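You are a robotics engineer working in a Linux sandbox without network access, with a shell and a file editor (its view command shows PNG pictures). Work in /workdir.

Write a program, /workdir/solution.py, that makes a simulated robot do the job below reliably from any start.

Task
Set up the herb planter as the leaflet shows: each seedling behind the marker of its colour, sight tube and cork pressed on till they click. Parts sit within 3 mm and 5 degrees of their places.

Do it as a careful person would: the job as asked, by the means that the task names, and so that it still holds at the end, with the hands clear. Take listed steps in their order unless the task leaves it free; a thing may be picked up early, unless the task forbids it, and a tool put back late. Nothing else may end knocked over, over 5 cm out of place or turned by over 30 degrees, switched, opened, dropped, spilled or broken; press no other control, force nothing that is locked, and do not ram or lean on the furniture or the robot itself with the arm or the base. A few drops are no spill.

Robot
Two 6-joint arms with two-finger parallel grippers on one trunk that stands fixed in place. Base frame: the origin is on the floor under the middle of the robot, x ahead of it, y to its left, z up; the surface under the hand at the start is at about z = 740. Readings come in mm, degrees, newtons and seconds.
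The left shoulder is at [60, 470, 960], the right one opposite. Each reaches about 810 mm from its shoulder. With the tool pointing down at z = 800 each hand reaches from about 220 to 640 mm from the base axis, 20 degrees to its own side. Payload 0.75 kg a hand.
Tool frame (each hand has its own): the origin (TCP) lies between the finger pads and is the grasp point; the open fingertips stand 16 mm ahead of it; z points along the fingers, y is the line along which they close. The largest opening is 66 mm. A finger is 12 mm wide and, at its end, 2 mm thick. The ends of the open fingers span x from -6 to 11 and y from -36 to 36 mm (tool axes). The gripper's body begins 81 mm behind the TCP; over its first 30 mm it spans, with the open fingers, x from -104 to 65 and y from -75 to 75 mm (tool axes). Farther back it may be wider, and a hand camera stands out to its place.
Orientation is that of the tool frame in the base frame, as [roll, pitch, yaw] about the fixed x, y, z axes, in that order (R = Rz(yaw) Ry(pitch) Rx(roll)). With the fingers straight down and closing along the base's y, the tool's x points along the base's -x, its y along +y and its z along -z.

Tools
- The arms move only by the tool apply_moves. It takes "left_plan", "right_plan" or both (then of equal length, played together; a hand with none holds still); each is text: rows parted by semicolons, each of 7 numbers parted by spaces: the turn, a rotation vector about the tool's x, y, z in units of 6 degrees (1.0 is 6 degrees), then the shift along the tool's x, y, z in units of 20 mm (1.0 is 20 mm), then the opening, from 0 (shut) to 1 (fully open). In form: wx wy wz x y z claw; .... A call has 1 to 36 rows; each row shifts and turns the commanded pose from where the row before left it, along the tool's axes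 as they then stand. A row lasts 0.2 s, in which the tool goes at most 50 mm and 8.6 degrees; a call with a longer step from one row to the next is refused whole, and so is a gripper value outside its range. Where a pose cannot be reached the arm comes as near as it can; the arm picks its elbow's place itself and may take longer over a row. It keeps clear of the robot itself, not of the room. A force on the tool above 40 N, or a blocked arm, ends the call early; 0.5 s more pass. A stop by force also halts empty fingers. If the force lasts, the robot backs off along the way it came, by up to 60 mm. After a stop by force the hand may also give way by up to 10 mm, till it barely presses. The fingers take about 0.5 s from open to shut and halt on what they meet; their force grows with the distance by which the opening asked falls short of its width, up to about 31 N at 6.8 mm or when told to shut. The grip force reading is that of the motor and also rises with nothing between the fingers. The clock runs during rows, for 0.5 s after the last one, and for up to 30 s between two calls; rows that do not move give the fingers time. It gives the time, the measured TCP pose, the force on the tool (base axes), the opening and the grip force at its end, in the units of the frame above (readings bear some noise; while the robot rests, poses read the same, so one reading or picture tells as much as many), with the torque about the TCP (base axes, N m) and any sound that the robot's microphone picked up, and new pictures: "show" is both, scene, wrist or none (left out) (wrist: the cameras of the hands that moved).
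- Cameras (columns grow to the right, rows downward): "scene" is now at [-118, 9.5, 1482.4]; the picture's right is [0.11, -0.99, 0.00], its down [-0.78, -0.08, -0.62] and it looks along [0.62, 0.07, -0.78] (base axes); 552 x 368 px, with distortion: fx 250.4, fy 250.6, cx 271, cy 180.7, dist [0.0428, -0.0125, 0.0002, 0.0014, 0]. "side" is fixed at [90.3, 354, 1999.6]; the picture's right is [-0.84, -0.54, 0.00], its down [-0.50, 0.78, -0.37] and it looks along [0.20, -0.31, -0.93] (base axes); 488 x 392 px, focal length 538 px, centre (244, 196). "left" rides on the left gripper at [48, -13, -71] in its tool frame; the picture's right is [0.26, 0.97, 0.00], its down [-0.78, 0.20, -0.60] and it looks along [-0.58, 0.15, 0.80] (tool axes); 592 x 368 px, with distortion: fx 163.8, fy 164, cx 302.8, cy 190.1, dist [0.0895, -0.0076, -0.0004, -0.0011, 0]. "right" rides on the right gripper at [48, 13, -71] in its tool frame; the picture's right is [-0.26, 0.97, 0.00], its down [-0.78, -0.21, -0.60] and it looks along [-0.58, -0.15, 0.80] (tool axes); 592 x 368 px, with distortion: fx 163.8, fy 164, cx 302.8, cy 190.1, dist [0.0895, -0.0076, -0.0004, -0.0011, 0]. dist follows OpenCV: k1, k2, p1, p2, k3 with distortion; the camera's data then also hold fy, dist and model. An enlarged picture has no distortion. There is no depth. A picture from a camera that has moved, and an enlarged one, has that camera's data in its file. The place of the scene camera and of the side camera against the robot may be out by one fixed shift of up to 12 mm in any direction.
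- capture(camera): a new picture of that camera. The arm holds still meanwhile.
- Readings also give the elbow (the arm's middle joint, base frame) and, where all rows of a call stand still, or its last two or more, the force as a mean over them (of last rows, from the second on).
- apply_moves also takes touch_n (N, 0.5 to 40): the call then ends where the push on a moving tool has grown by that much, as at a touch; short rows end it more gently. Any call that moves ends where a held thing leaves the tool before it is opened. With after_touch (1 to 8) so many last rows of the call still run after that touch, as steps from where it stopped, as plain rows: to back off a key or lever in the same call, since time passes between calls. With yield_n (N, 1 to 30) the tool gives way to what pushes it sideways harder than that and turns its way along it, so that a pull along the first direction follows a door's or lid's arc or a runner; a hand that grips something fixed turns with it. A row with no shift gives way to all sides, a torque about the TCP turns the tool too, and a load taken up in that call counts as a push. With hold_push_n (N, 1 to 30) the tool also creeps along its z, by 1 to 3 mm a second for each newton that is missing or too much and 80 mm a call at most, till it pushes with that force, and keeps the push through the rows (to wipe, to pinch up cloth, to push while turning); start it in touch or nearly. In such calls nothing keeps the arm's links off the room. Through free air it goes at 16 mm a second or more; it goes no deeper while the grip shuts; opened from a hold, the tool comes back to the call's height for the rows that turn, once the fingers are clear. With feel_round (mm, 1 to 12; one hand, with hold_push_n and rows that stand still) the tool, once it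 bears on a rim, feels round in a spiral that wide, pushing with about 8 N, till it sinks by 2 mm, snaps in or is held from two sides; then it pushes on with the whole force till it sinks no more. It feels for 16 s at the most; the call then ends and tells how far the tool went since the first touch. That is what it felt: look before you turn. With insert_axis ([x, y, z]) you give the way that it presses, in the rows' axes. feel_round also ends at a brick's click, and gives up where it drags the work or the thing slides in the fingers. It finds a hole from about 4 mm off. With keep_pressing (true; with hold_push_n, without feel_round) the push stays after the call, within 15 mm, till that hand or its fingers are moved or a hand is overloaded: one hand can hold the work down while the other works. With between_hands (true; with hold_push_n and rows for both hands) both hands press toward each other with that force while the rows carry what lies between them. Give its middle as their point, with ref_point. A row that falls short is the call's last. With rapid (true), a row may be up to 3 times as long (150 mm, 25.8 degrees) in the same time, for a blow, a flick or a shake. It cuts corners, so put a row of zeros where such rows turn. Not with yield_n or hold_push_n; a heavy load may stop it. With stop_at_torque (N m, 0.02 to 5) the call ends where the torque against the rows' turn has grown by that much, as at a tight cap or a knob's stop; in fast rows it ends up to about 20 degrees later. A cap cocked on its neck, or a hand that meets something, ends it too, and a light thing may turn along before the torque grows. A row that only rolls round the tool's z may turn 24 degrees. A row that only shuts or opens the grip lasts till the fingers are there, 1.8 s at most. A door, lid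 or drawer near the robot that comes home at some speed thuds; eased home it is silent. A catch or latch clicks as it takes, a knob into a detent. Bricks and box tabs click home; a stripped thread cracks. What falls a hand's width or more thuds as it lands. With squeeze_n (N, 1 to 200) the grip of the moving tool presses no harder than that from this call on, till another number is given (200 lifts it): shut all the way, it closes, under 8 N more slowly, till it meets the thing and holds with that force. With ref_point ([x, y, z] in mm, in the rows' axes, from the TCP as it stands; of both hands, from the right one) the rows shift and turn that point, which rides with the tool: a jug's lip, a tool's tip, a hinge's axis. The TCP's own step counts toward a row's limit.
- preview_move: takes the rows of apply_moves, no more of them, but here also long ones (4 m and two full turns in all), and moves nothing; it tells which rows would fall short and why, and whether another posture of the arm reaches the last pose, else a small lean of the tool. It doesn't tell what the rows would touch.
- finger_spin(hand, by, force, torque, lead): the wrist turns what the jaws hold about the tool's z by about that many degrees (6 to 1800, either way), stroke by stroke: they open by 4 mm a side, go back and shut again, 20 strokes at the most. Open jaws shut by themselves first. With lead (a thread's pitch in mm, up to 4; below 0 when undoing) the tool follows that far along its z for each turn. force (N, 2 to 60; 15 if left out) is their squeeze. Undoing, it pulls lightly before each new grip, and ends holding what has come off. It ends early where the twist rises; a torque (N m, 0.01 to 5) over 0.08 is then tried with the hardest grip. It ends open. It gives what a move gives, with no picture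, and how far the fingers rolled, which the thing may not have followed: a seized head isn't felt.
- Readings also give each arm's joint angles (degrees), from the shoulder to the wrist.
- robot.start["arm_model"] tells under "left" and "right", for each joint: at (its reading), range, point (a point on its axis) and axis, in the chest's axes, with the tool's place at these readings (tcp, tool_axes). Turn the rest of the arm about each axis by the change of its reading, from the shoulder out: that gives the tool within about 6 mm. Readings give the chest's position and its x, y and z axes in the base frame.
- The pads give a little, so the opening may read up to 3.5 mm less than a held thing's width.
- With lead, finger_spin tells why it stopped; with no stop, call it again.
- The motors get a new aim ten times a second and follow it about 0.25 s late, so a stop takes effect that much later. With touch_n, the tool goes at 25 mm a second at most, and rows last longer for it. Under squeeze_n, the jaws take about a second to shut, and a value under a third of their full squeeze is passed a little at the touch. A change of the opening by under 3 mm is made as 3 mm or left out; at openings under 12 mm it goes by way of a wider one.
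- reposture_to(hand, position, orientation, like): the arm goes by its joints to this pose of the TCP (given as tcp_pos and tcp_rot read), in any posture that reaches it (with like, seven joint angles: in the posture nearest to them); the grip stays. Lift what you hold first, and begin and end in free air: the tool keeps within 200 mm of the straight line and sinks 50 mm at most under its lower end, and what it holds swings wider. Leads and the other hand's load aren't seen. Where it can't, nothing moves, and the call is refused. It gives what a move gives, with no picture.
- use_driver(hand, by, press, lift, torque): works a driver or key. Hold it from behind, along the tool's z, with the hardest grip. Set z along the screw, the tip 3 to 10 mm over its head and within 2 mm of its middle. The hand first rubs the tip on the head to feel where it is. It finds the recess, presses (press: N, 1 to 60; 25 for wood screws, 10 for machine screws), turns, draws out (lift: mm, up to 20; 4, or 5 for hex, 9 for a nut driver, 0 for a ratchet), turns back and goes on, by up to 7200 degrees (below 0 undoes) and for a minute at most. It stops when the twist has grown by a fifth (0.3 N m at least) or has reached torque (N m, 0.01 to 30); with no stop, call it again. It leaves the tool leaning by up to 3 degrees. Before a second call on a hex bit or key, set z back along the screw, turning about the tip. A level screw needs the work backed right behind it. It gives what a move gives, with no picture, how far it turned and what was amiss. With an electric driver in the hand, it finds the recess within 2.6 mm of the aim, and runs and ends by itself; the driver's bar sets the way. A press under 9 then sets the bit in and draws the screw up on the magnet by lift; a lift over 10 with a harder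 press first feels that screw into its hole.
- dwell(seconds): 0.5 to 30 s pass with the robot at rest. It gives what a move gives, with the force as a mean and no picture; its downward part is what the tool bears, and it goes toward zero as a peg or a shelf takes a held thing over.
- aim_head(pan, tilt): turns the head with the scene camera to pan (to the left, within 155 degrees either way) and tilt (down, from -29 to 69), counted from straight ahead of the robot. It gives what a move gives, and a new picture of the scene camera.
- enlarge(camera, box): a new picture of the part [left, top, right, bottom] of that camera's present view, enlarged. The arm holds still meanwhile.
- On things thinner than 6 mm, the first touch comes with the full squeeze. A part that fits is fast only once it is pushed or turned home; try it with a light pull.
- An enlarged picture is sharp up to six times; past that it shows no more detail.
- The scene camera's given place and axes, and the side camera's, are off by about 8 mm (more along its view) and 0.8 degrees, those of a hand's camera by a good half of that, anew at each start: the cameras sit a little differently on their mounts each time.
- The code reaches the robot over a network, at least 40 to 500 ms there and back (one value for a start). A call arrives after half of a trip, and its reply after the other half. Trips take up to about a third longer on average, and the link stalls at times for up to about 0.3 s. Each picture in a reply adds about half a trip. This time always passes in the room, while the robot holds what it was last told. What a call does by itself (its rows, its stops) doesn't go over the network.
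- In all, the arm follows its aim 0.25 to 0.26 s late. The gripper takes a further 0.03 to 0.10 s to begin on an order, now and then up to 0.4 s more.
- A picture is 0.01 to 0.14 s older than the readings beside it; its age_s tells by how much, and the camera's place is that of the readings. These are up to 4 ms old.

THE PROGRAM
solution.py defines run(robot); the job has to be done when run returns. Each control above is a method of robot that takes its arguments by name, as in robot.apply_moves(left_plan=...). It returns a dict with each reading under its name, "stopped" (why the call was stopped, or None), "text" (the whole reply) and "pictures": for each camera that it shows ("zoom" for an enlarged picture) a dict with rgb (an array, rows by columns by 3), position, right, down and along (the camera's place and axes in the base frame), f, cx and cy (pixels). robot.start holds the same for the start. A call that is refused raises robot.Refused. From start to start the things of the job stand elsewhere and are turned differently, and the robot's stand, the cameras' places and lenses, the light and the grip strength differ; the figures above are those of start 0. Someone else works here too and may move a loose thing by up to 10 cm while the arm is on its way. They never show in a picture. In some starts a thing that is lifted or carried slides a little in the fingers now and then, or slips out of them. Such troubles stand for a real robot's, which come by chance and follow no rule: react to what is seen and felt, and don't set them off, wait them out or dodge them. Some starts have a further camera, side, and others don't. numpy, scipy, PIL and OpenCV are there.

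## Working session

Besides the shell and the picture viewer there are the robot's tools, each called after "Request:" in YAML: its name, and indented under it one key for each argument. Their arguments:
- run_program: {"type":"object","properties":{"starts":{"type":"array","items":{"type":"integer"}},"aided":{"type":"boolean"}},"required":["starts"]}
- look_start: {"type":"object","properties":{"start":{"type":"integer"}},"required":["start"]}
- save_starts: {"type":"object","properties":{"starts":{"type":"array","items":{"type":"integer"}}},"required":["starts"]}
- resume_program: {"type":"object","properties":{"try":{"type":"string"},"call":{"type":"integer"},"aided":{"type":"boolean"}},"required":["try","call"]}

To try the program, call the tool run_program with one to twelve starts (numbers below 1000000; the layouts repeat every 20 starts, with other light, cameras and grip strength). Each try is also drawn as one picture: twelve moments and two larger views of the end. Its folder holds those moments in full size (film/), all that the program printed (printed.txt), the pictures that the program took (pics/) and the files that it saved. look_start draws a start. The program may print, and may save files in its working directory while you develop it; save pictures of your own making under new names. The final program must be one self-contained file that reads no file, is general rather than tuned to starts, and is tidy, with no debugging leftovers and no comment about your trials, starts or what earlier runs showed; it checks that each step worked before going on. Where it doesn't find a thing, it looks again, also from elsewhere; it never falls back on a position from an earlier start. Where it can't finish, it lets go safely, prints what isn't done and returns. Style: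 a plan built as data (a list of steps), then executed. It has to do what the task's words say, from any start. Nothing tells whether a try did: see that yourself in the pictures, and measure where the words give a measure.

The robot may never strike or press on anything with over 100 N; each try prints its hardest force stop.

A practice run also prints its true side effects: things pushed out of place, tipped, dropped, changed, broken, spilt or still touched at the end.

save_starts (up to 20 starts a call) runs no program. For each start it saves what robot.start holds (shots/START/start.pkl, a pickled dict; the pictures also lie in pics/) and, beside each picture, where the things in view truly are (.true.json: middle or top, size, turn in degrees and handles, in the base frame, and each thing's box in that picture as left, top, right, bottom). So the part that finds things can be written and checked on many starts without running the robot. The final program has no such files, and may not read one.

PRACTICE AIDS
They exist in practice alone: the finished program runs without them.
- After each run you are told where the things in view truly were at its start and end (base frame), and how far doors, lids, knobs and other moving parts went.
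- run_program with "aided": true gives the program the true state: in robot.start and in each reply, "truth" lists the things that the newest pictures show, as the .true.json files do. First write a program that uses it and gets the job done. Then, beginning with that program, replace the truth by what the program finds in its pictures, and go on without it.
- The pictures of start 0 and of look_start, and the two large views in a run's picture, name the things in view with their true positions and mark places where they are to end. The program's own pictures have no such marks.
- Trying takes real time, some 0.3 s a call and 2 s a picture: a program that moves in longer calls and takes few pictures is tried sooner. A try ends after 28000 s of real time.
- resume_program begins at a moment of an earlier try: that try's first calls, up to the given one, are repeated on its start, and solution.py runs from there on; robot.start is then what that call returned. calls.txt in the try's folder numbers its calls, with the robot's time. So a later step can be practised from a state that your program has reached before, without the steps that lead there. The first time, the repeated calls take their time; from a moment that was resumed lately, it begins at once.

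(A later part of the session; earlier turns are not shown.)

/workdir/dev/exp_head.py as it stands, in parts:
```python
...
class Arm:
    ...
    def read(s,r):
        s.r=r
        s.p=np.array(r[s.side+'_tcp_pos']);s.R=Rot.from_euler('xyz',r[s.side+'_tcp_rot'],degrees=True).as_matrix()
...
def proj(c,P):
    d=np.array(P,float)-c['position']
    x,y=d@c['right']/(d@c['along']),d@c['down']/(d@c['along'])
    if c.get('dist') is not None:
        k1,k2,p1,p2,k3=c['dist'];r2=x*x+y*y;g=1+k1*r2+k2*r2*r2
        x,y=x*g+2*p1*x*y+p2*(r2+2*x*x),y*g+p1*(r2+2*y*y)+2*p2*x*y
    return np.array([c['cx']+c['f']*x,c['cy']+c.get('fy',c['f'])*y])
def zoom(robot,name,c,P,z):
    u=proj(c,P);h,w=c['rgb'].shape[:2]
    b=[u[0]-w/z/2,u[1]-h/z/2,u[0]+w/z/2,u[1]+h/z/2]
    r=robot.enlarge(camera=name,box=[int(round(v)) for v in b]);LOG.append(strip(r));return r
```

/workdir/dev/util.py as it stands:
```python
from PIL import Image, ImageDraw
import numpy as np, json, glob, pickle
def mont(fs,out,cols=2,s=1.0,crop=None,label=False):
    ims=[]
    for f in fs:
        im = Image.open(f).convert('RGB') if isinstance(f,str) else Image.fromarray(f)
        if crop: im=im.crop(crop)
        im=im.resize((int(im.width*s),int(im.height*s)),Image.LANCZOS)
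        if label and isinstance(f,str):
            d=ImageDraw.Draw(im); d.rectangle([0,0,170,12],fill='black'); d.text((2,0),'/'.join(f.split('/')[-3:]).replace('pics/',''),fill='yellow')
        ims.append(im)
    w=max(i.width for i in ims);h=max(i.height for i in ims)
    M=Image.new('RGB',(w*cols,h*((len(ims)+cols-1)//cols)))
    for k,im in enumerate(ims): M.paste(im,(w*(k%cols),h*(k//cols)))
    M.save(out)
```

View /tmp/a.png

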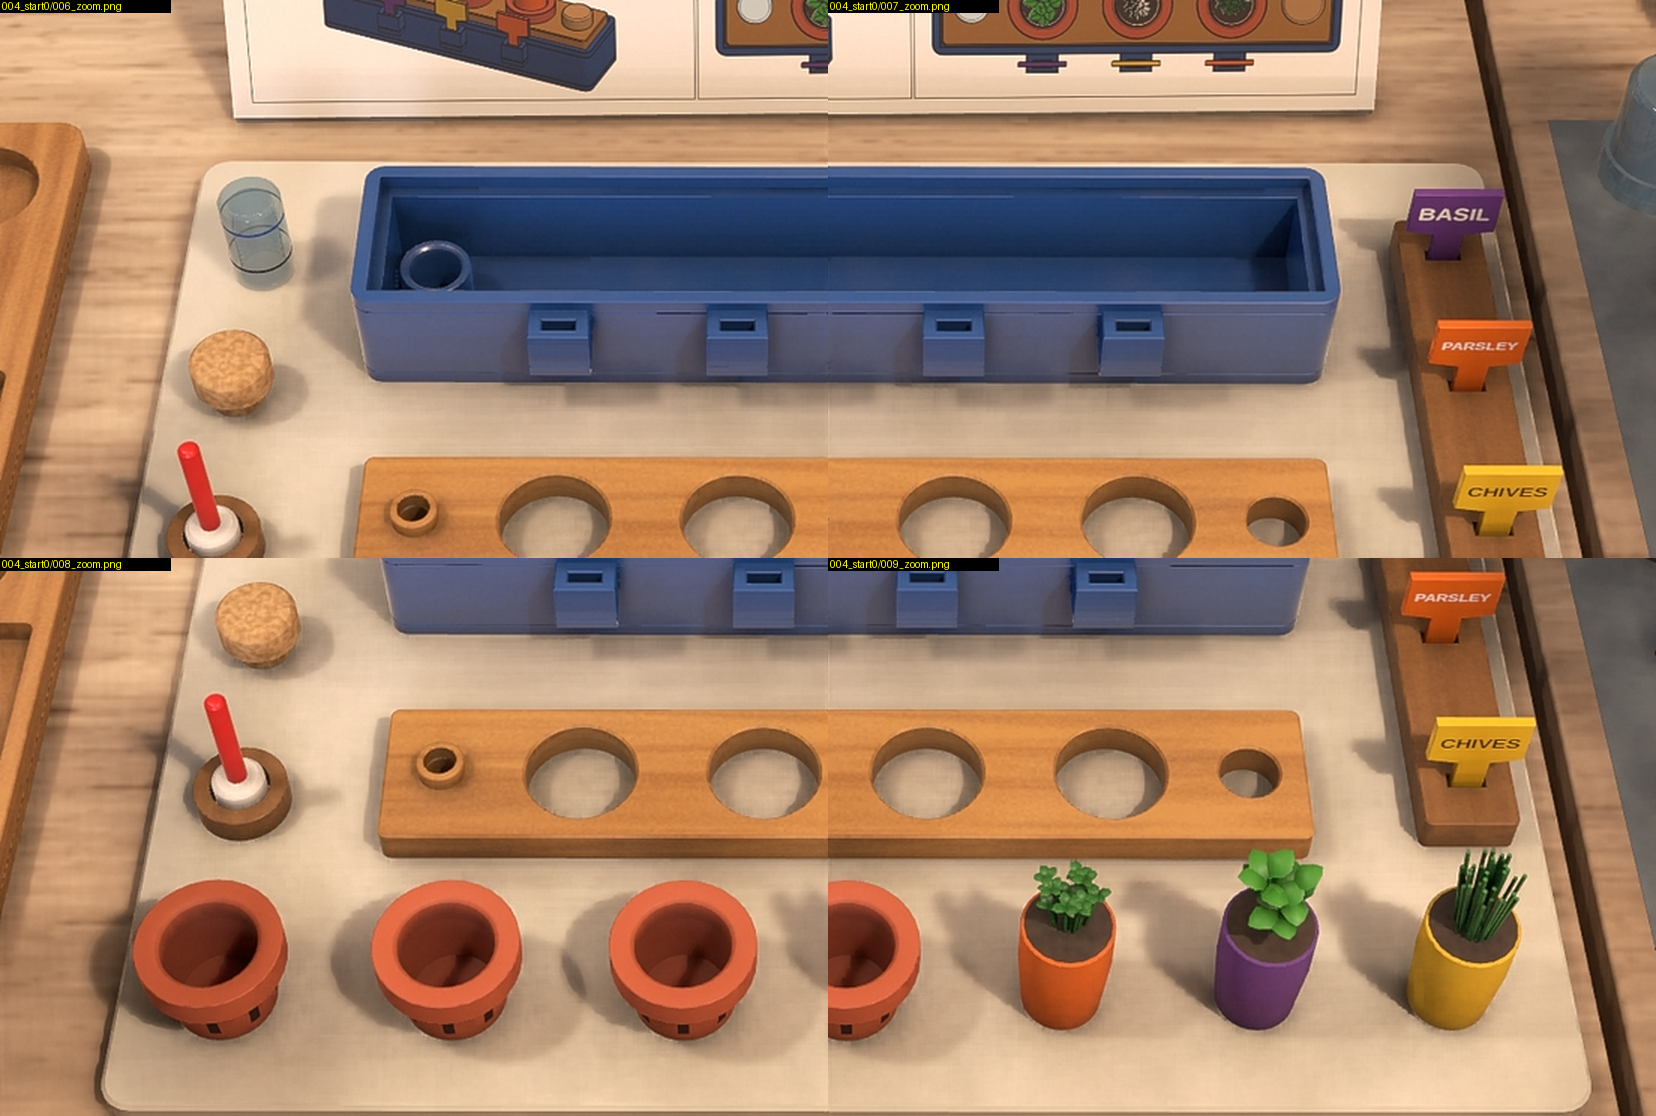

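View /tmp/b.png

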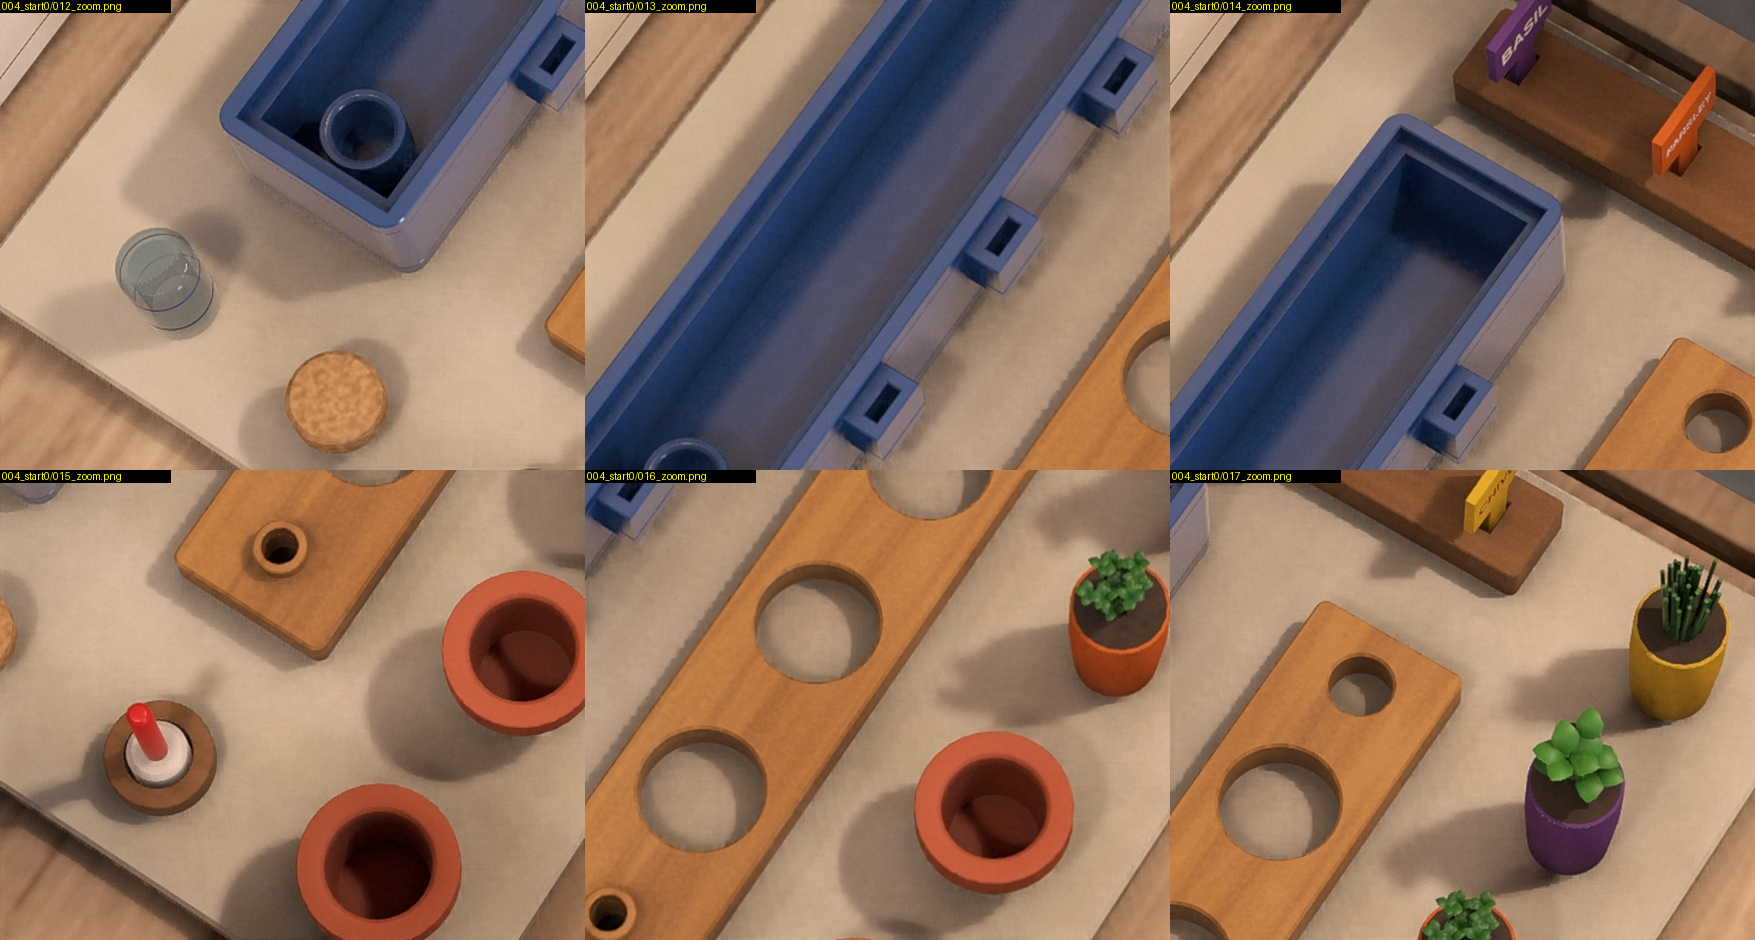

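View /tmp/c.png

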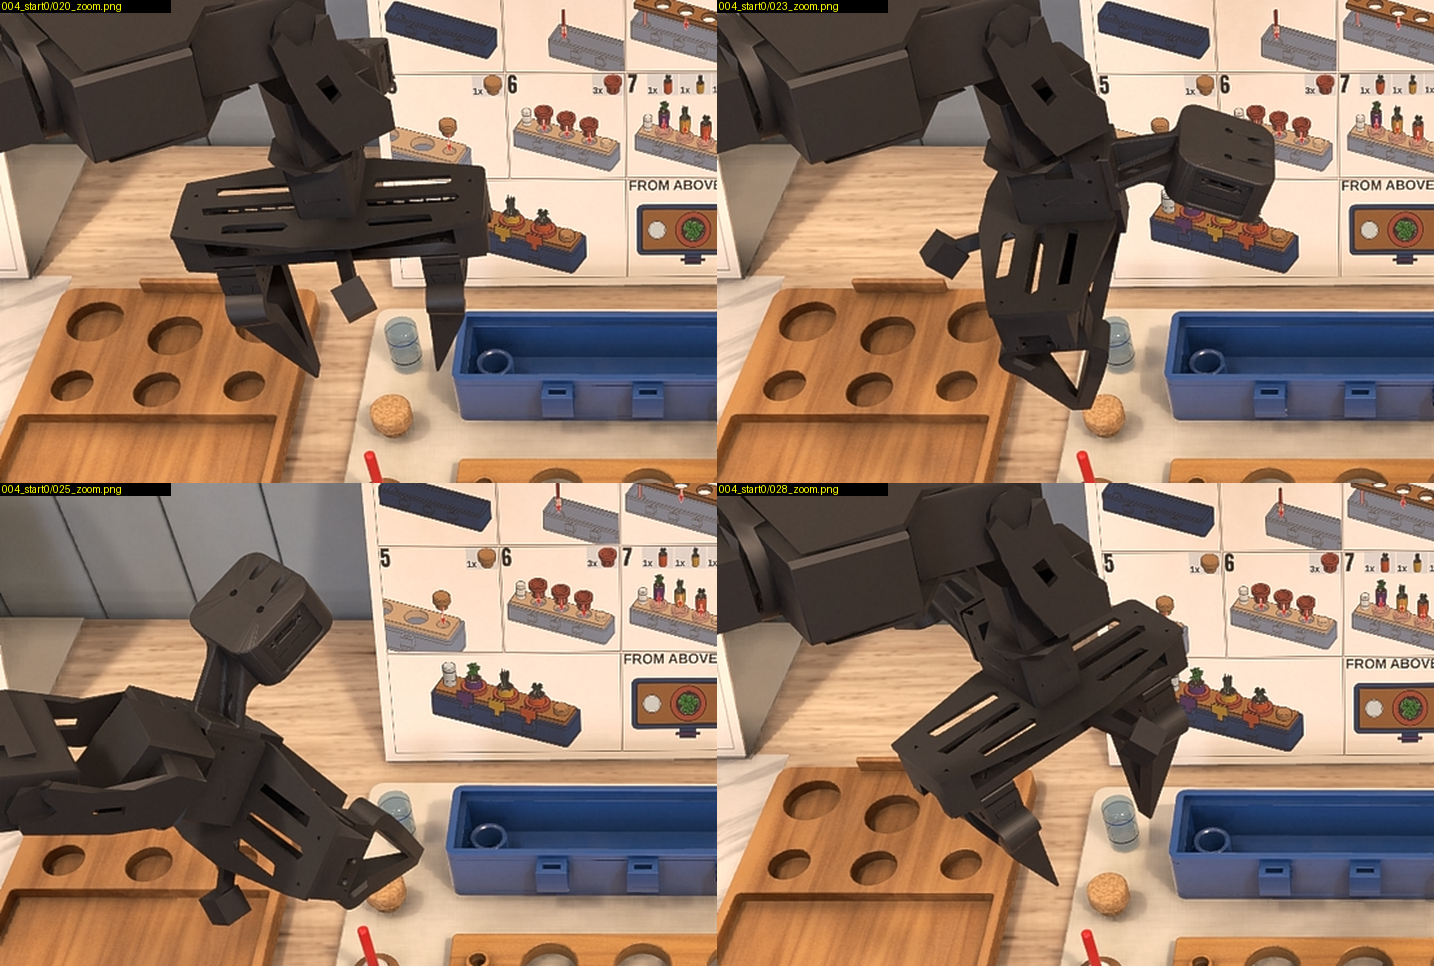

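```bash
mkdir -p /workdir/src; cd /workdir; cat > src/10_base.py <<'EOF'
"""Sets up the herb planter: float, deck, sight tube, cork, pots, seedlings and markers.

The head camera maps the kit by fitting models of the parts to the edges in its pictures. Each
hand is then steered by its own camera, which sees the held part and its place at once.
Lengths are in mm, angles in degrees unless a name says otherwise, poses are 4 x 4 matrices.
"""
import cv2
import numpy as np
from scipy.spatial import ConvexHull
from scipy.spatial.transform import Rotation

UP = np.array([0.0, 0.0, 1.0])


class Trouble(Exception):
    """A step did not go as planned."""


# ---------------------------------------------------------------------------------- poses

def turn(vector):
    """The rotation matrix of a rotation vector."""
    return cv2.Rodrigues(np.radians(np.asarray(vector, float)))[0]


def turn_of(matrix):
    """The rotation vector of a rotation matrix."""
    return np.degrees(Rotation.from_matrix(matrix).as_rotvec())


def pose(place=(0, 0, 0), axes=None):
    out = np.eye(4)
    out[:3, 3] = place
    if axes is not None:
        out[:3, :3] = axes
    return out


def upright(place, yaw=0.0):
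    return pose(place, turn([0, 0, yaw]))


def inverse(frame):
    return pose(-frame[:3, :3].T @ frame[:3, 3], frame[:3, :3].T)


def carry(frame, points):
    return np.asarray(points, float) @ frame[:3, :3].T + frame[:3, 3]


def nudged(frame, step):
    """The frame shifted by step[:3] and turned about its own origin by step[3:], in outer axes."""
    return pose(frame[:3, 3] + step[:3], turn(step[3:]) @ frame[:3, :3])


def step_between(start, end):
    return np.r_[end[:3, 3] - start[:3, 3], turn_of(end[:3, :3] @ start[:3, :3].T)]


def raised(frame, height):
    return pose(frame[:3, 3] + height * UP, frame[:3, :3])


def yaw_of(frame):
    return np.degrees(np.arctan2(frame[1, 0] - frame[0, 1], frame[0, 0] + frame[1, 1]))


def lean_of(frame):
    return np.degrees(np.arccos(np.clip(frame[2, 2], -1, 1)))


def norm(vector):
    return float(np.linalg.norm(vector))


def unit(vectors):
    return vectors / np.maximum(np.linalg.norm(vectors, axis=-1, keepdims=True), 1e-9)


EOF
cat > src/20_shapes.py <<'EOF'
# ---------------------------------------------------------------------------------- shapes

COLOURS = {
    'board': (205, 180, 155), 'blue': (52, 78, 128), 'bamboo': (196, 128, 64),
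    'clay': (200, 86, 58), 'walnut': (135, 84, 50), 'cork': (205, 148, 92),
    'red': (225, 48, 40), 'white': (225, 200, 185), 'glass': (150, 150, 148),
    'purple': (100, 44, 105), 'yellow': (200, 148, 30), 'orange': (205, 80, 26),
    'soil': (84, 60, 48), 'table': (205, 160, 122), 'unknown': (128, 128, 128),
}
STUFF = {name: index for index, name in enumerate(COLOURS)}


def tones(rgb):
    """Logarithmic colour, in which light and colour cast are mere offsets."""
    return np.log(np.asarray(rgb, np.float32) + 12.0)


def tint(tone):
    return tone - tone.mean(axis=-1, keepdims=True)


TONES = tones(list(COLOURS.values()))


class Shape:
    """The surfaces of a thing, to trace rays and gaps, and the edges that pictures show of it."""

    def __init__(self):
        self.bands, self.blocks, self.limbs, self.curves = [], [], [], []
        self.corners = np.zeros((0, 3))

    def lathe(self, stuff, profile, rings=(), limbs=(), at=(0, 0)):
        """A turned surface; rings and limbs number the profile's points and spans that show."""
        for index, ((r0, z0), (r1, z1)) in enumerate(zip(profile, profile[1:])):
            self.bands.append((*at, r0, z0, r1, z1, STUFF[stuff]))
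            if index in limbs:
                self.limbs.append((*at, r0, z0, r1, z1))
        for index in rings:
            self.ring(*profile[index], at)
        radius, heights = max(r for r, _ in profile), [z for _, z in profile]
        self._extend([at[0] - radius, at[1] - radius, min(heights)],
                     [at[0] + radius, at[1] + radius, max(heights)])
        return self

    def hull(self, stuff, points, holes=()):
        """A convex solid, with upright holes (x, y, radius) through it."""
        planes = np.unique(np.round(ConvexHull(points).equations, 6), axis=0)
        self.blocks.append((planes, STUFF[stuff], holes))
        self._extend(*points)
        return self

    def box(self, stuff, xs, ys, zs, holes=()):
        return self.hull(stuff, [(x, y, z) for x in xs for y in ys for z in zs], holes)

    def ring(self, radius, height, at=(0, 0)):
        angle = np.linspace(0, 2 * np.pi, max(24, int(radius * 8)), endpoint=False)
        cos, sin = np.cos(angle), np.sin(angle)
        self.curves.append((np.c_[at[0] + radius * cos, at[1] + radius * sin, 0 * cos + height],
                            np.c_[-sin, cos, 0 * cos]))
        return self

    def line(self, start, end, trim=0.7):
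        self.curves.append(self._line(start, end, trim))
        return self

    def frame(self, xs, ys, height, trim=0.7):
        """The four edges of a level rectangle."""
        for x in xs:
            self.line((x, ys[0], height), (x, ys[1], height), trim)
        for y in ys:
            self.line((xs[0], y, height), (xs[1], y, height), trim)
        return self

    @staticmethod
    def _line(start, end, trim):
        start, end = np.array(start, float), np.array(end, float)
        length, way = norm(end - start), unit(end - start)
        run = np.linspace(trim, length - trim, max(3, int(length / 0.8)))
        return start + run[:, None] * way, np.tile(way, (len(run), 1))

    def _extend(self, *points):
        self.corners = np.vstack([self.corners, points])
        self.low, self.high = self.corners.min(axis=0), self.corners.max(axis=0)

    def edges(self, eye):
        """Points and tangents of each edge, with the outlines of round faces as seen from eye."""
        curves = list(self.curves)
        for x, y, r0, z0, r1, z1 in self.limbs:
            reach = max(np.hypot(eye[0] - x, eye[1] - y), 1e-6)
            cos = (r0 + (r1 - r0) * (eye[2] - z0) / (z1 - z0)) / reach
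            for sign in (1, -1) if abs(cos) < 0.97 else ():
                angle = np.arctan2(eye[1] - y, eye[0] - x) + sign * np.arccos(cos)
                curves.append(self._line(*[(x + r * np.cos(angle), y + r * np.sin(angle), z)
                                           for r, z in ((r0, z0), (r1, z1))], 0.7))
        return curves

    def trace(self, eye, rays):
        """For each unit ray from eye: the distance to the first surface, its stuff and normal."""
        depth, stuff = np.full(len(rays), np.inf), np.full(len(rays), -1)
        normal = np.zeros((len(rays), 3))
        rays = np.where(np.abs(rays) < 1e-9, 1e-9, rays)
        ends = np.stack([(self.low - 0.1 - eye) / rays, (self.high + 0.1 - eye) / rays])
        near = np.flatnonzero(ends.max(axis=0).min(axis=1) > ends.min(axis=0).max(axis=1).clip(0))
        if not len(near):
            return depth, stuff, normal
        rays = rays[near]

        def hit(t, valid, kind, facing):
            valid = valid & (t > 0) & (t < depth[near])
            depth[near[valid]], stuff[near[valid]] = t[valid], kind
            normal[near[valid]] = np.broadcast_to(facing, rays.shape)[valid]

        for x, y, r0, z0, r1, z1, kind in self.bands:
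            flat = eye[:2] - (x, y)
            if z0 == z1:
                t = (z0 - eye[2]) / rays[:, 2]
                radius = np.linalg.norm(flat + t[:, None] * rays[:, :2], axis=1)
                hit(t, (radius - r0) * (radius - r1) <= 0, kind, UP)
                continue
            slope = (r1 - r0) / (z1 - z0)
            r_eye, r_ray = r0 + slope * (eye[2] - z0), slope * rays[:, 2]
            a = (rays[:, :2] ** 2).sum(axis=1) - r_ray ** 2 + 1e-12
            b = rays[:, :2] @ flat - r_eye * r_ray
            square = b * b - a * (flat @ flat - r_eye ** 2)
            for sign in (1, -1):
                t = (sign * np.sqrt(square.clip(0)) - b) / a
                z = eye[2] + t * rays[:, 2]
                out = np.c_[unit(flat + t[:, None] * rays[:, :2]), 0 * t - slope]
                hit(t, (square > 0) & ((z - z0) * (z - z1) <= 0), kind, unit(out))
        for planes, kind, holes in self.blocks:
            slant = rays @ planes[:, :3].T + 1e-12
            t = -(planes[:, :3] @ eye + planes[:, 3]) / slant
            entries = np.where(slant < 0, t, -np.inf)
            entry = entries.max(axis=1)
            valid = entry < np.where(slant > 0, t, np.inf).min(axis=1)
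            for x, y, radius in holes:
                valid &= np.linalg.norm(eye[:2] + entry[:, None] * rays[:, :2] - (x, y),
                                        axis=1) > radius
            hit(entry, valid, kind, planes[entries.argmax(axis=1), :3])
        return depth, stuff, normal * -np.sign((normal * self._spread(rays, near, len(depth)))
                                               .sum(axis=1, keepdims=True))

    @staticmethod
    def _spread(rows, index, count):
        out = np.zeros((count, 3))
        out[index] = rows
        return out


EOF
cat > src/30_vision.py <<'EOF'
# ---------------------------------------------------------------------------------- vision

class View:
    """One picture with its lens; the camera's axes are right, down and along."""

    def __init__(self, picture):
        self.rgb = np.asarray(picture['rgb'])[:, :, :3].astype(np.float32)
        self.size = np.array(self.rgb.shape[1::-1])
        self.focal = np.array([picture['f'], picture.get('fy') or picture['f']], float)
        self.centre = np.array([picture['cx'], picture['cy']], float) - 0.5
        self.dist = np.zeros(5) if picture.get('dist') is None else np.array(picture['dist'], float)
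        left, _, right = np.linalg.svd(np.c_[picture['right'], picture['down'], picture['along']])
        self.given = pose(picture['position'], left @ right)

    def project(self, points):
        depth = np.maximum(points[..., 2], 1e-3)
        x, y = points[..., 0] / depth, points[..., 1] / depth
        k1, k2, p1, p2, k3 = self.dist
        rr = np.minimum(x * x + y * y, 5.0)
        gain = 1 + rr * (k1 + rr * (k2 + rr * k3))
        bent = np.stack([x * gain + 2 * p1 * x * y + p2 * (rr + 2 * x * x),
                         y * gain + p1 * (rr + 2 * y * y) + 2 * p2 * x * y], axis=-1)
        return bent * self.focal + self.centre

    def slopes(self, points):
        """How the pixels of points move with the points: an array of 2 x 3 matrices."""
        pixels = self.project(points)
        return np.stack([(self.project(points + 0.01 * way) - pixels) / 0.01
                         for way in np.eye(3)], axis=-1)

    def shows(self, points, margin=3.0):
        pixels = self.project(points)
        return ((pixels > margin) & (pixels < self.size - 1 - margin)).all(axis=-1) \
            & (points[..., 2] > 0.4 * np.linalg.norm(points, axis=-1))

    def sample(self, pixels, image=None):
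        pixels = pixels.astype(np.float32)
        return cv2.remap(self.rgb if image is None else image, pixels[..., 0], pixels[..., 1],
                         cv2.INTER_LINEAR, borderMode=cv2.BORDER_REPLICATE)


class Body:
    """A shape in a fit. Its pose is in the world, or in the camera's frame if it rides along.

    slack holds how far the pose may be off (3 shifts, 3 turns); a body without it is fixed.
    """

    def __init__(self, shape, frame, slack=None, rides=False, used=True):
        self.shape, self.pose, self.start = shape, frame, frame
        self.slack = None if slack is None else np.array(slack, float)
        self.rides, self.used = rides, used
        self.seen, self.support, self.spread = 0, 0.0, np.full(6, np.inf)

    def before(self, camera):
        return self.pose if self.rides else inverse(camera) @ self.pose


def trace(bodies, camera, rays):
    """The distance, stuff and normal of what each ray from the camera meets first."""
    depth, stuff = np.full(len(rays), np.inf), np.full(len(rays), STUFF['table'])
    normal = np.zeros((len(rays), 3))
    for body in bodies:
        frame = body.before(camera)
        t, kind, facing = body.shape.trace(inverse(frame)[:3, 3], rays @ frame[:3, :3])
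        first = t < depth
        depth[first], stuff[first] = t[first], kind[first]
        normal[first] = facing[first] @ frame[:3, :3].T
    return depth, stuff, normal


class Probes:
    """The visible edge points of the bodies in one view, and the colour steps found across them."""

    SPACING = 3.0
    CHOICES = 4

    def __init__(self, view, camera, bodies):
        self.view = view
        rows = [np.zeros((0, 11))]
        for index, body in enumerate(bodies):
            frame = body.before(camera)
            curves = body.shape.edges(inverse(frame)[:3, 3]) if body.used else ()
            for number, (local, tangent) in enumerate(curves):
                points = carry(frame, local)
                run = np.cumsum(np.linalg.norm(np.diff(view.project(points), axis=0, prepend=0),
                                               axis=1).clip(0, self.SPACING)) // self.SPACING
                keep = view.shows(points) & (np.diff(run, prepend=-1) > 0)
                rows.append(np.c_[local, points, tangent @ frame[:3, :3].T,
                                  np.tile([index, number], (len(local), 1))][keep])
        rows = np.vstack(rows)
        points, length = rows[:, 3:6], np.linalg.norm(rows[:, 3:6], axis=1)
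        across = unit(np.cross(points, rows[:, 6:9]))
        slopes = view.slopes(points)
        along = unit(np.einsum('nij,nj->ni', slopes, rows[:, 6:9]))
        normal = along[:, ::-1] * (1, -1)
        gain = np.einsum('ni,nij,nj->n', normal, slopes, across)
        normal *= np.sign(gain)[:, None]
        side = across / np.maximum(np.abs(gain), 1e-3)[:, None]
        offsets = (0, -1.3, 1.3, -4, 4)
        depth, stuff, facing = (part.reshape(len(offsets), len(rows), *part.shape[1:]) for part in
                                trace(bodies, camera, unit(np.vstack([points + k * side
                                                                      for k in offsets]))))
        front = depth < length - 1.5
        keep = ~front[0] | (~(front[1] & front[2]) & (np.abs(depth[0] - length) < 6))
        keep &= (stuff != STUFF['unknown']).all(axis=0)
        keep &= (stuff[1] != stuff[2]) | ((facing[1] * facing[2]).sum(axis=1) < 0.8) \
            | (np.abs(np.minimum(depth[1], 1e4) - np.minimum(depth[2], 1e4)) > 12)
        self.local, self.body, self.curve = rows[keep, :3], rows[keep, 9], rows[keep, 10]
        self.normal, self.pixel = normal[keep], view.project(points[keep])
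        self.sides = stuff[1:3, keep]

    def search(self, reach):
        """Finds the colour steps within reach pixels, and rates them by the colours expected."""
        count, run = len(self.pixel), np.arange(-reach - 3.5, reach + 3.6, 0.5)
        self.found, self.merit = np.zeros((2, count, self.CHOICES))
        if not count:
            return
        line = self.pixel[:, None] + run[:, None] * self.normal[:, None]
        along = self.normal[:, None, ::-1] * (1, -1)
        rgb = sum(self.view.sample(line + k * along) for k in (-1.2, 0, 1.2)) / 3
        rgb = cv2.GaussianBlur(rgb, (7, 1), 1.0)
        tone = tones(rgb)
        middle = slice(5, -5)
        before, after = tone[:, 1:-9], tone[:, 9:-1]
        rise = np.linalg.norm(rgb[:, 6:-4] - rgb[:, 4:-6], axis=-1)
        wanted = TONES[self.sides][:, :, None]
        change = tint(wanted[1] - wanted[0])
        error = np.linalg.norm(tint(after - before) - change, axis=-1)
        merit = np.exp(-0.5 * (error / (0.13 + 0.4 * np.linalg.norm(change, axis=-1))) ** 2)
        for got, want in zip((before, after), wanted):
            merit *= np.exp(-0.5 * (np.linalg.norm(tint(got - want), axis=-1) / 0.4) ** 2)
        strength = np.linalg.norm(tone[:, 6:-4] - tone[:, 4:-6], axis=-1)
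        merit *= strength ** 2 / (strength ** 2 + 0.09 ** 2)
        low, peak, high = rise[:, :-2], rise[:, 1:-1], rise[:, 2:]
        merit = merit[:, 1:-1] * ((peak >= low) & (peak > high))
        place = run[middle][1:-1] + 0.25 * (high - low) / np.maximum(2 * peak - low - high, 1e-6)
        best = np.argsort(-merit, axis=1)[:, :self.CHOICES]
        self.merit = np.take_along_axis(merit, best, axis=1)
        self.found = np.where(self.merit > 0, np.take_along_axis(place, best, axis=1), 0.0)

    def match(self, moved, blur):
        """Each probe's way to its likeliest step and its trust, were the model moved so far."""
        miss = self.found - moved[..., None]
        weight = self.merit * np.exp(-0.5 * (miss / blur) ** 2)
        total = weight.sum(axis=-1)
        return (weight * miss).sum(axis=-1) / (total + 1e-9), total / (total + 0.15)


def fit(views, camera, slack, bodies, reaches):
    """Fits the camera's pose and the loose bodies to views that share that camera.

    reaches are the search ranges of the rounds, in pixels of the first view. Returns the pose
    and its standard deviations; each body gets its pose, spread and share of edges found.
    """
    start = camera
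    loose = [body for body in bodies if body.slack is not None]
    prior = 1 / np.maximum(np.concatenate([slack] + [body.slack for body in loose]), 1e-3) ** 2
    for reach in reaches:
        probes = [Probes(view, camera, bodies) for view in views]
        scales = [min(view.focal[0] / views[0].focal[0], 3.0) for view in views]
        for probe, scale in zip(probes, scales):
            probe.search(np.ceil(reach * scale))
        for blur in np.geomspace(reach / 2, max(reach / 6, 0.6), 5):
            pulls = np.concatenate([step_between(camera, start)]
                                   + [step_between(body.pose, body.start) for body in loose])
            matrix, vector = np.diag(prior), prior * pulls
            tally = np.zeros((len(bodies), 2))
            for probe, scale in zip(probes, scales):
                rows, moved = probe_slopes(probe, camera, bodies, loose)
                miss, trust = probe.match(moved, blur * np.sqrt(scale))
                weight = trust / (4 * max(blur, 0.7) ** 2 * scale)
                matrix += rows.T @ (rows * weight[:, None])
                vector += rows.T @ (miss * weight)
                np.add.at(tally, probe.body.astype(int), np.c_[np.ones(len(trust)), trust > 0.45])
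            step = np.linalg.solve(matrix, vector).reshape(-1, 6)
            camera = nudged(camera, step[0])
            for body, change in zip(loose, step[1:]):
                body.pose = nudged(body.pose, change)
    spread = np.sqrt(np.diag(np.linalg.inv(matrix))).reshape(-1, 6)
    for body, (seen, found) in zip(bodies, tally):
        body.seen, body.support = int(seen), found / max(seen, 1)
    for body, row in zip(loose, spread[1:]):
        body.spread = row
    return camera, spread[0]


def probe_slopes(probe, camera, bodies, loose):
    """How the probes move across their edges with each unknown, and how far they have moved."""
    rows = np.zeros((len(probe.pixel), 6 + 6 * len(loose)))
    moved = np.zeros(len(probe.pixel))
    for index in np.unique(probe.body):
        body, mine = bodies[int(index)], probe.body == index
        outer = carry(body.pose, probe.local[mine])
        points = outer if body.rides else carry(inverse(camera), outer)
        normal = probe.normal[mine]
        moved[mine] = ((probe.view.project(points) - probe.pixel[mine]) * normal).sum(axis=1)
        pull = np.einsum('ni,nij->nj', normal, probe.view.slopes(points))
        if not body.rides:
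            pull = pull @ camera[:3, :3].T
            rows[mine, :6] = -np.c_[pull, np.radians(np.cross(outer - camera[:3, 3], pull))]
        if body.slack is not None:
            column = 6 + 6 * loose.index(body)
            rows[mine, column:column + 6] = np.c_[
                pull, np.radians(np.cross(outer - body.pose[:3, 3], pull))]
    return rows, moved


EOF
cat > dev/lib.py <<'EOF'
import glob, json, pickle, sys, os
import numpy as np
from PIL import Image
sys.path.insert(0,'/workdir/dev')
from util import mont
np.set_printoptions(precision=2, suppress=True, linewidth=200)
for f in sorted(glob.glob('/workdir/src/[1-8]*.py')):
    exec(compile(open(f).read(),f,'exec'),globals())
def loadpic(f):
    c=json.load(open(f[:-4]+'.json')); c['rgb']=np.array(Image.open(f).convert('RGB')); return c
def draw(view,camera,bodies,s=2,reach=3):
    im=cv2.resize(view.rgb.astype(np.uint8),None,fx=s,fy=s,interpolation=cv2.INTER_CUBIC)
    p=Probes(view,camera,bodies); p.search(reach)
    miss,trust=p.match(np.zeros(len(p.pixel)),1.0)
    for u,t in zip(p.pixel,trust):
        x,y=(u+0.5)*s-0.5
        cv2.circle(im,(int(round(x*16)),int(round(y*16))),14,(0,255,0) if t>0.45 else (255,0,255),-1,cv2.LINE_AA,4)
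    return im
EOF
cat > dev/model0.py <<'EOF'
from lib import *
D=dict(tl=152,tw=37,th=51,rl=146,rw=31,lz=45,cl=142,cw=27,fz=4,cupy=125,cupo=14.5,cupi=11.5,cupz=32,
  pw=12,px=-51,pz=46,pb=20,sw=7,sx0=-47,sx1=-41,pitch=70,
  dt=15,dl=145,dw=30,hr=22,kr=12,ky=-125,so=8.5,si=5,sz=23,
  por=26,pir=18,prz=26,pbr=21,pfr=18,pfi=15,
  sr=16.5,sz1=46,sm=16.5,smz=20,sf=12,sir=15,
  mh=34,ms=6,mt=2,kh=12,ks=11.5,kf=10,kt=15,ktz=24,fr=3.5,fb=20,fbr=10,sto=18,sti=11.5,stz=12,
  hx0=-60,hx1=120,hy0=-223,hy1=-187,tr=13,tz=43,bl=235,bw=170)
def build(D):
    globals().update(D)
    S={}
    s=Shape()
    for sg in (1,-1):
        s.box('blue',(sg*rw,sg*tw),(-tl+2,tl-2),(0,th)).box('blue',(-tw+2,tw-2),(sg*rl,sg*tl),(0,th))
        s.box('blue',(sg*cw,sg*rw),(-rl,rl),(0,lz)).box('blue',(-rw,rw),(sg*cl,sg*rl),(0,lz))
    s.box('blue',(-rw,rw),(-rl,rl),(0,fz))
    s.frame((-tw,tw),(-tl,tl),th,8).frame((-rw,rw),(-rl,rl),th).frame((-cw,cw),(-cl,cl),lz).frame((-tw,tw),(-tl,tl),0,8)
    s.lathe('blue',[(cupo,fz),(cupo,cupz),(cupi,cupz),(cupi,fz)],(1,2),at=(0,cupy))
    for y in (pitch,0,-pitch):
        s.box('blue',(px,sx0),(y-pw,y+pw),(pb,pz)).box('blue',(sx1,-tw),(y-pw,y+pw),(pb,pz))
        for sg in (1,-1):
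            s.box('blue',(sx0,sx1),(y+sg*sw,y+sg*pw),(pb,pz)); s.line((px,y+sg*pw,pz),(-tw,y+sg*pw,pz))
        s.frame((sx0,sx1),(y-sw,y+sw),pz).line((px,y-pw,pz),(px,y+pw,pz)).line((px,y-pw,pb),(px,y+pw,pb))
    S['trough']=s
    holes=[(0,y,hr) for y in (pitch,0,-pitch)]+[(0,ky,kr)]
    s=Shape().box('bamboo',(-dw,dw),(-dl,dl),(0,dt),holes).frame((-dw,dw),(-dl,dl),dt,4).frame((-dw,dw),(-dl,dl),0,4)
    for x,y,r in holes: s.lathe('bamboo',[(r,0),(r,dt)],(0,1),at=(x,y))
    s.lathe('bamboo',[(so,dt),(so,sz),(si,sz),(si,0)],(1,2),at=(0,cupy))
    S['deck']=s
    S['pot']=Shape().lathe('clay',[(0,0),(pfr,0),(pbr,prz),(por,prz),(por,38),(pir,38),(pfi,3),(0,3)],(1,3,4,5),(1,3))
    for n,c in (('basil','purple'),('chives','yellow'),('parsley','orange')):
        S[n]=Shape().lathe(c,[(0,0),(sf,0),(sm,smz),(sr,sz1),(sir,sz1)],(1,3,4),(1,2)).lathe('soil',[(sir,sz1),(sir,sz1-1),(0,sz1-1)]).lathe('unknown',[(6,sz1),(16,sz1+15),(16,dict(basil=77,chives=90,parsley=70)[n]),(0,dict(basil=77,chives=90,parsley=70)[n])])
        s=Shape().box(c,(-mt,mt),(-18,18),(mh,54)).box(c,(-mt,mt),(-ms,ms),(0,mh))
        for x in (-mt,mt):
            s.line((x,-18,54),(x,18,54))
            for sg in (1,-1): s.line((x,sg*18,mh),(x,sg*18,54)).line((x,sg*18,mh),(x,sg*ms,mh)).line((x,sg*ms,0),(x,sg*ms,mh))
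        S[n+'m']=s
    S['cork']=Shape().lathe('cork',[(0,0),(kf,0),(ks,kh),(16,kh),(16,ktz),(kt,26),(0,26)],(1,3,5),(1,3))
    S['float']=Shape().lathe('white',[(0,0),(fbr,0),(fbr,fb),(0,fb)],(2,),(1,)).lathe('red',[(fr,fb),(fr,63),(2.5,65.3),(0,66)],(0,),(0,))
    S['stand']=Shape().lathe('walnut',[(sto,0),(sto,stz),(sti,stz),(sti,0)],(0,1,2))
    S['tube']=Shape().lathe('glass',[(tr,0),(tr,tz),(11,45),(0,45)],(0,1),(0,))
    S['board']=Shape().box('board',(-bw,bw),(-bl,bl),(-12,0)).frame((-bw,bw),(-bl,bl),0,12)
    S['holder']=Shape().box('walnut',(hx0,hx1),(hy0,hy1),(0,16)).frame((hx0,hx1),(hy0,hy1),16,4).frame((hx0,hx1),(hy0,hy1),0,4)
    return S
LAY=[('trough',510,-5),('deck',394,-5),('pot',305,190),('pot',305,107),('pot',305,24),('basil',305,-123),('chives',305,-193),('parsley',305,-53),
 ('basilm',530,-210),('parsleym',460,-210),('chivesm',390,-210),('cork',465,197),('float',390,195),('stand',390,195),('tube',535,195),('board',430,-5),('holder',430,-5)]
def bodies(S,dx=0,dy=0): return [Body(S[n],pose((x+dx,y+dy,752))) for n,x,y in LAY]
EOF
cat > dev/t1.py <<'EOF'
from model0 import *
import time
S=build(D);B=bodies(S)
fs=sorted(glob.glob('/workdir/runs/004_start0/pics/*zoom.png'))
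out=[]
for grp,show in ((fs[0:5],[1,3]),(fs[6:13],[1,6])):
    V=[View(loadpic(f)) for f in grp]
    t=time.time()
    cam,sp=fit(V[:1],V[0].given,np.array([8,8,8,1,1,1.]),B,(30,12,6))
    cam,sp=fit(V,cam,np.array([8,8,8,1,1,1.]),B,(4,3))
    print(step_between(V[0].given,cam),sp,time.time()-t,[round(b.support,2) for b in B])
    out+=[draw(V[i],cam,B,2)for i in show]
mont(out,'/tmp/a.png',2,0.85)
EOF
cd dev; python3 t1.py
```

```text
[12.25  2.88 -8.51 -0.31 -0.01 -0.19] [0.24 0.37 0.26 0.02 0.02 0.01] 3.5823371410369873 [np.float64(0.76), np.float64(0.95), np.float64(0.86), np.float64(0.9), np.float64(0.9), np.float64(0.59), np.float64(0.45), np.float64(0.52), np.float64(0.69), np.float64(0.63), np.float64(0.67), np.float64(0.82), np.float64(0.67), np.float64(0.9), np.float64(0.84), np.float64(0.98), np.float64(0.93)]
[ 0.39 -0.25 -7.93  0.53 -0.52 -0.24] [0.75 0.59 0.44 0.03 0.04 0.01] 3.581172227859497 [np.float64(0.3), np.float64(0.95), np.float64(0.91), np.float64(0.92), np.float64(0.91), np.float64(0.56), np.float64(0.51), np.float64(0.44), np.float64(0.88), np.float64(0.86), np.float64(0.81), np.float64(0.75), np.float64(0.64), np.float64(0.95), np.float64(0.73), np.float64(1.0), np.float64(0.97)]
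```

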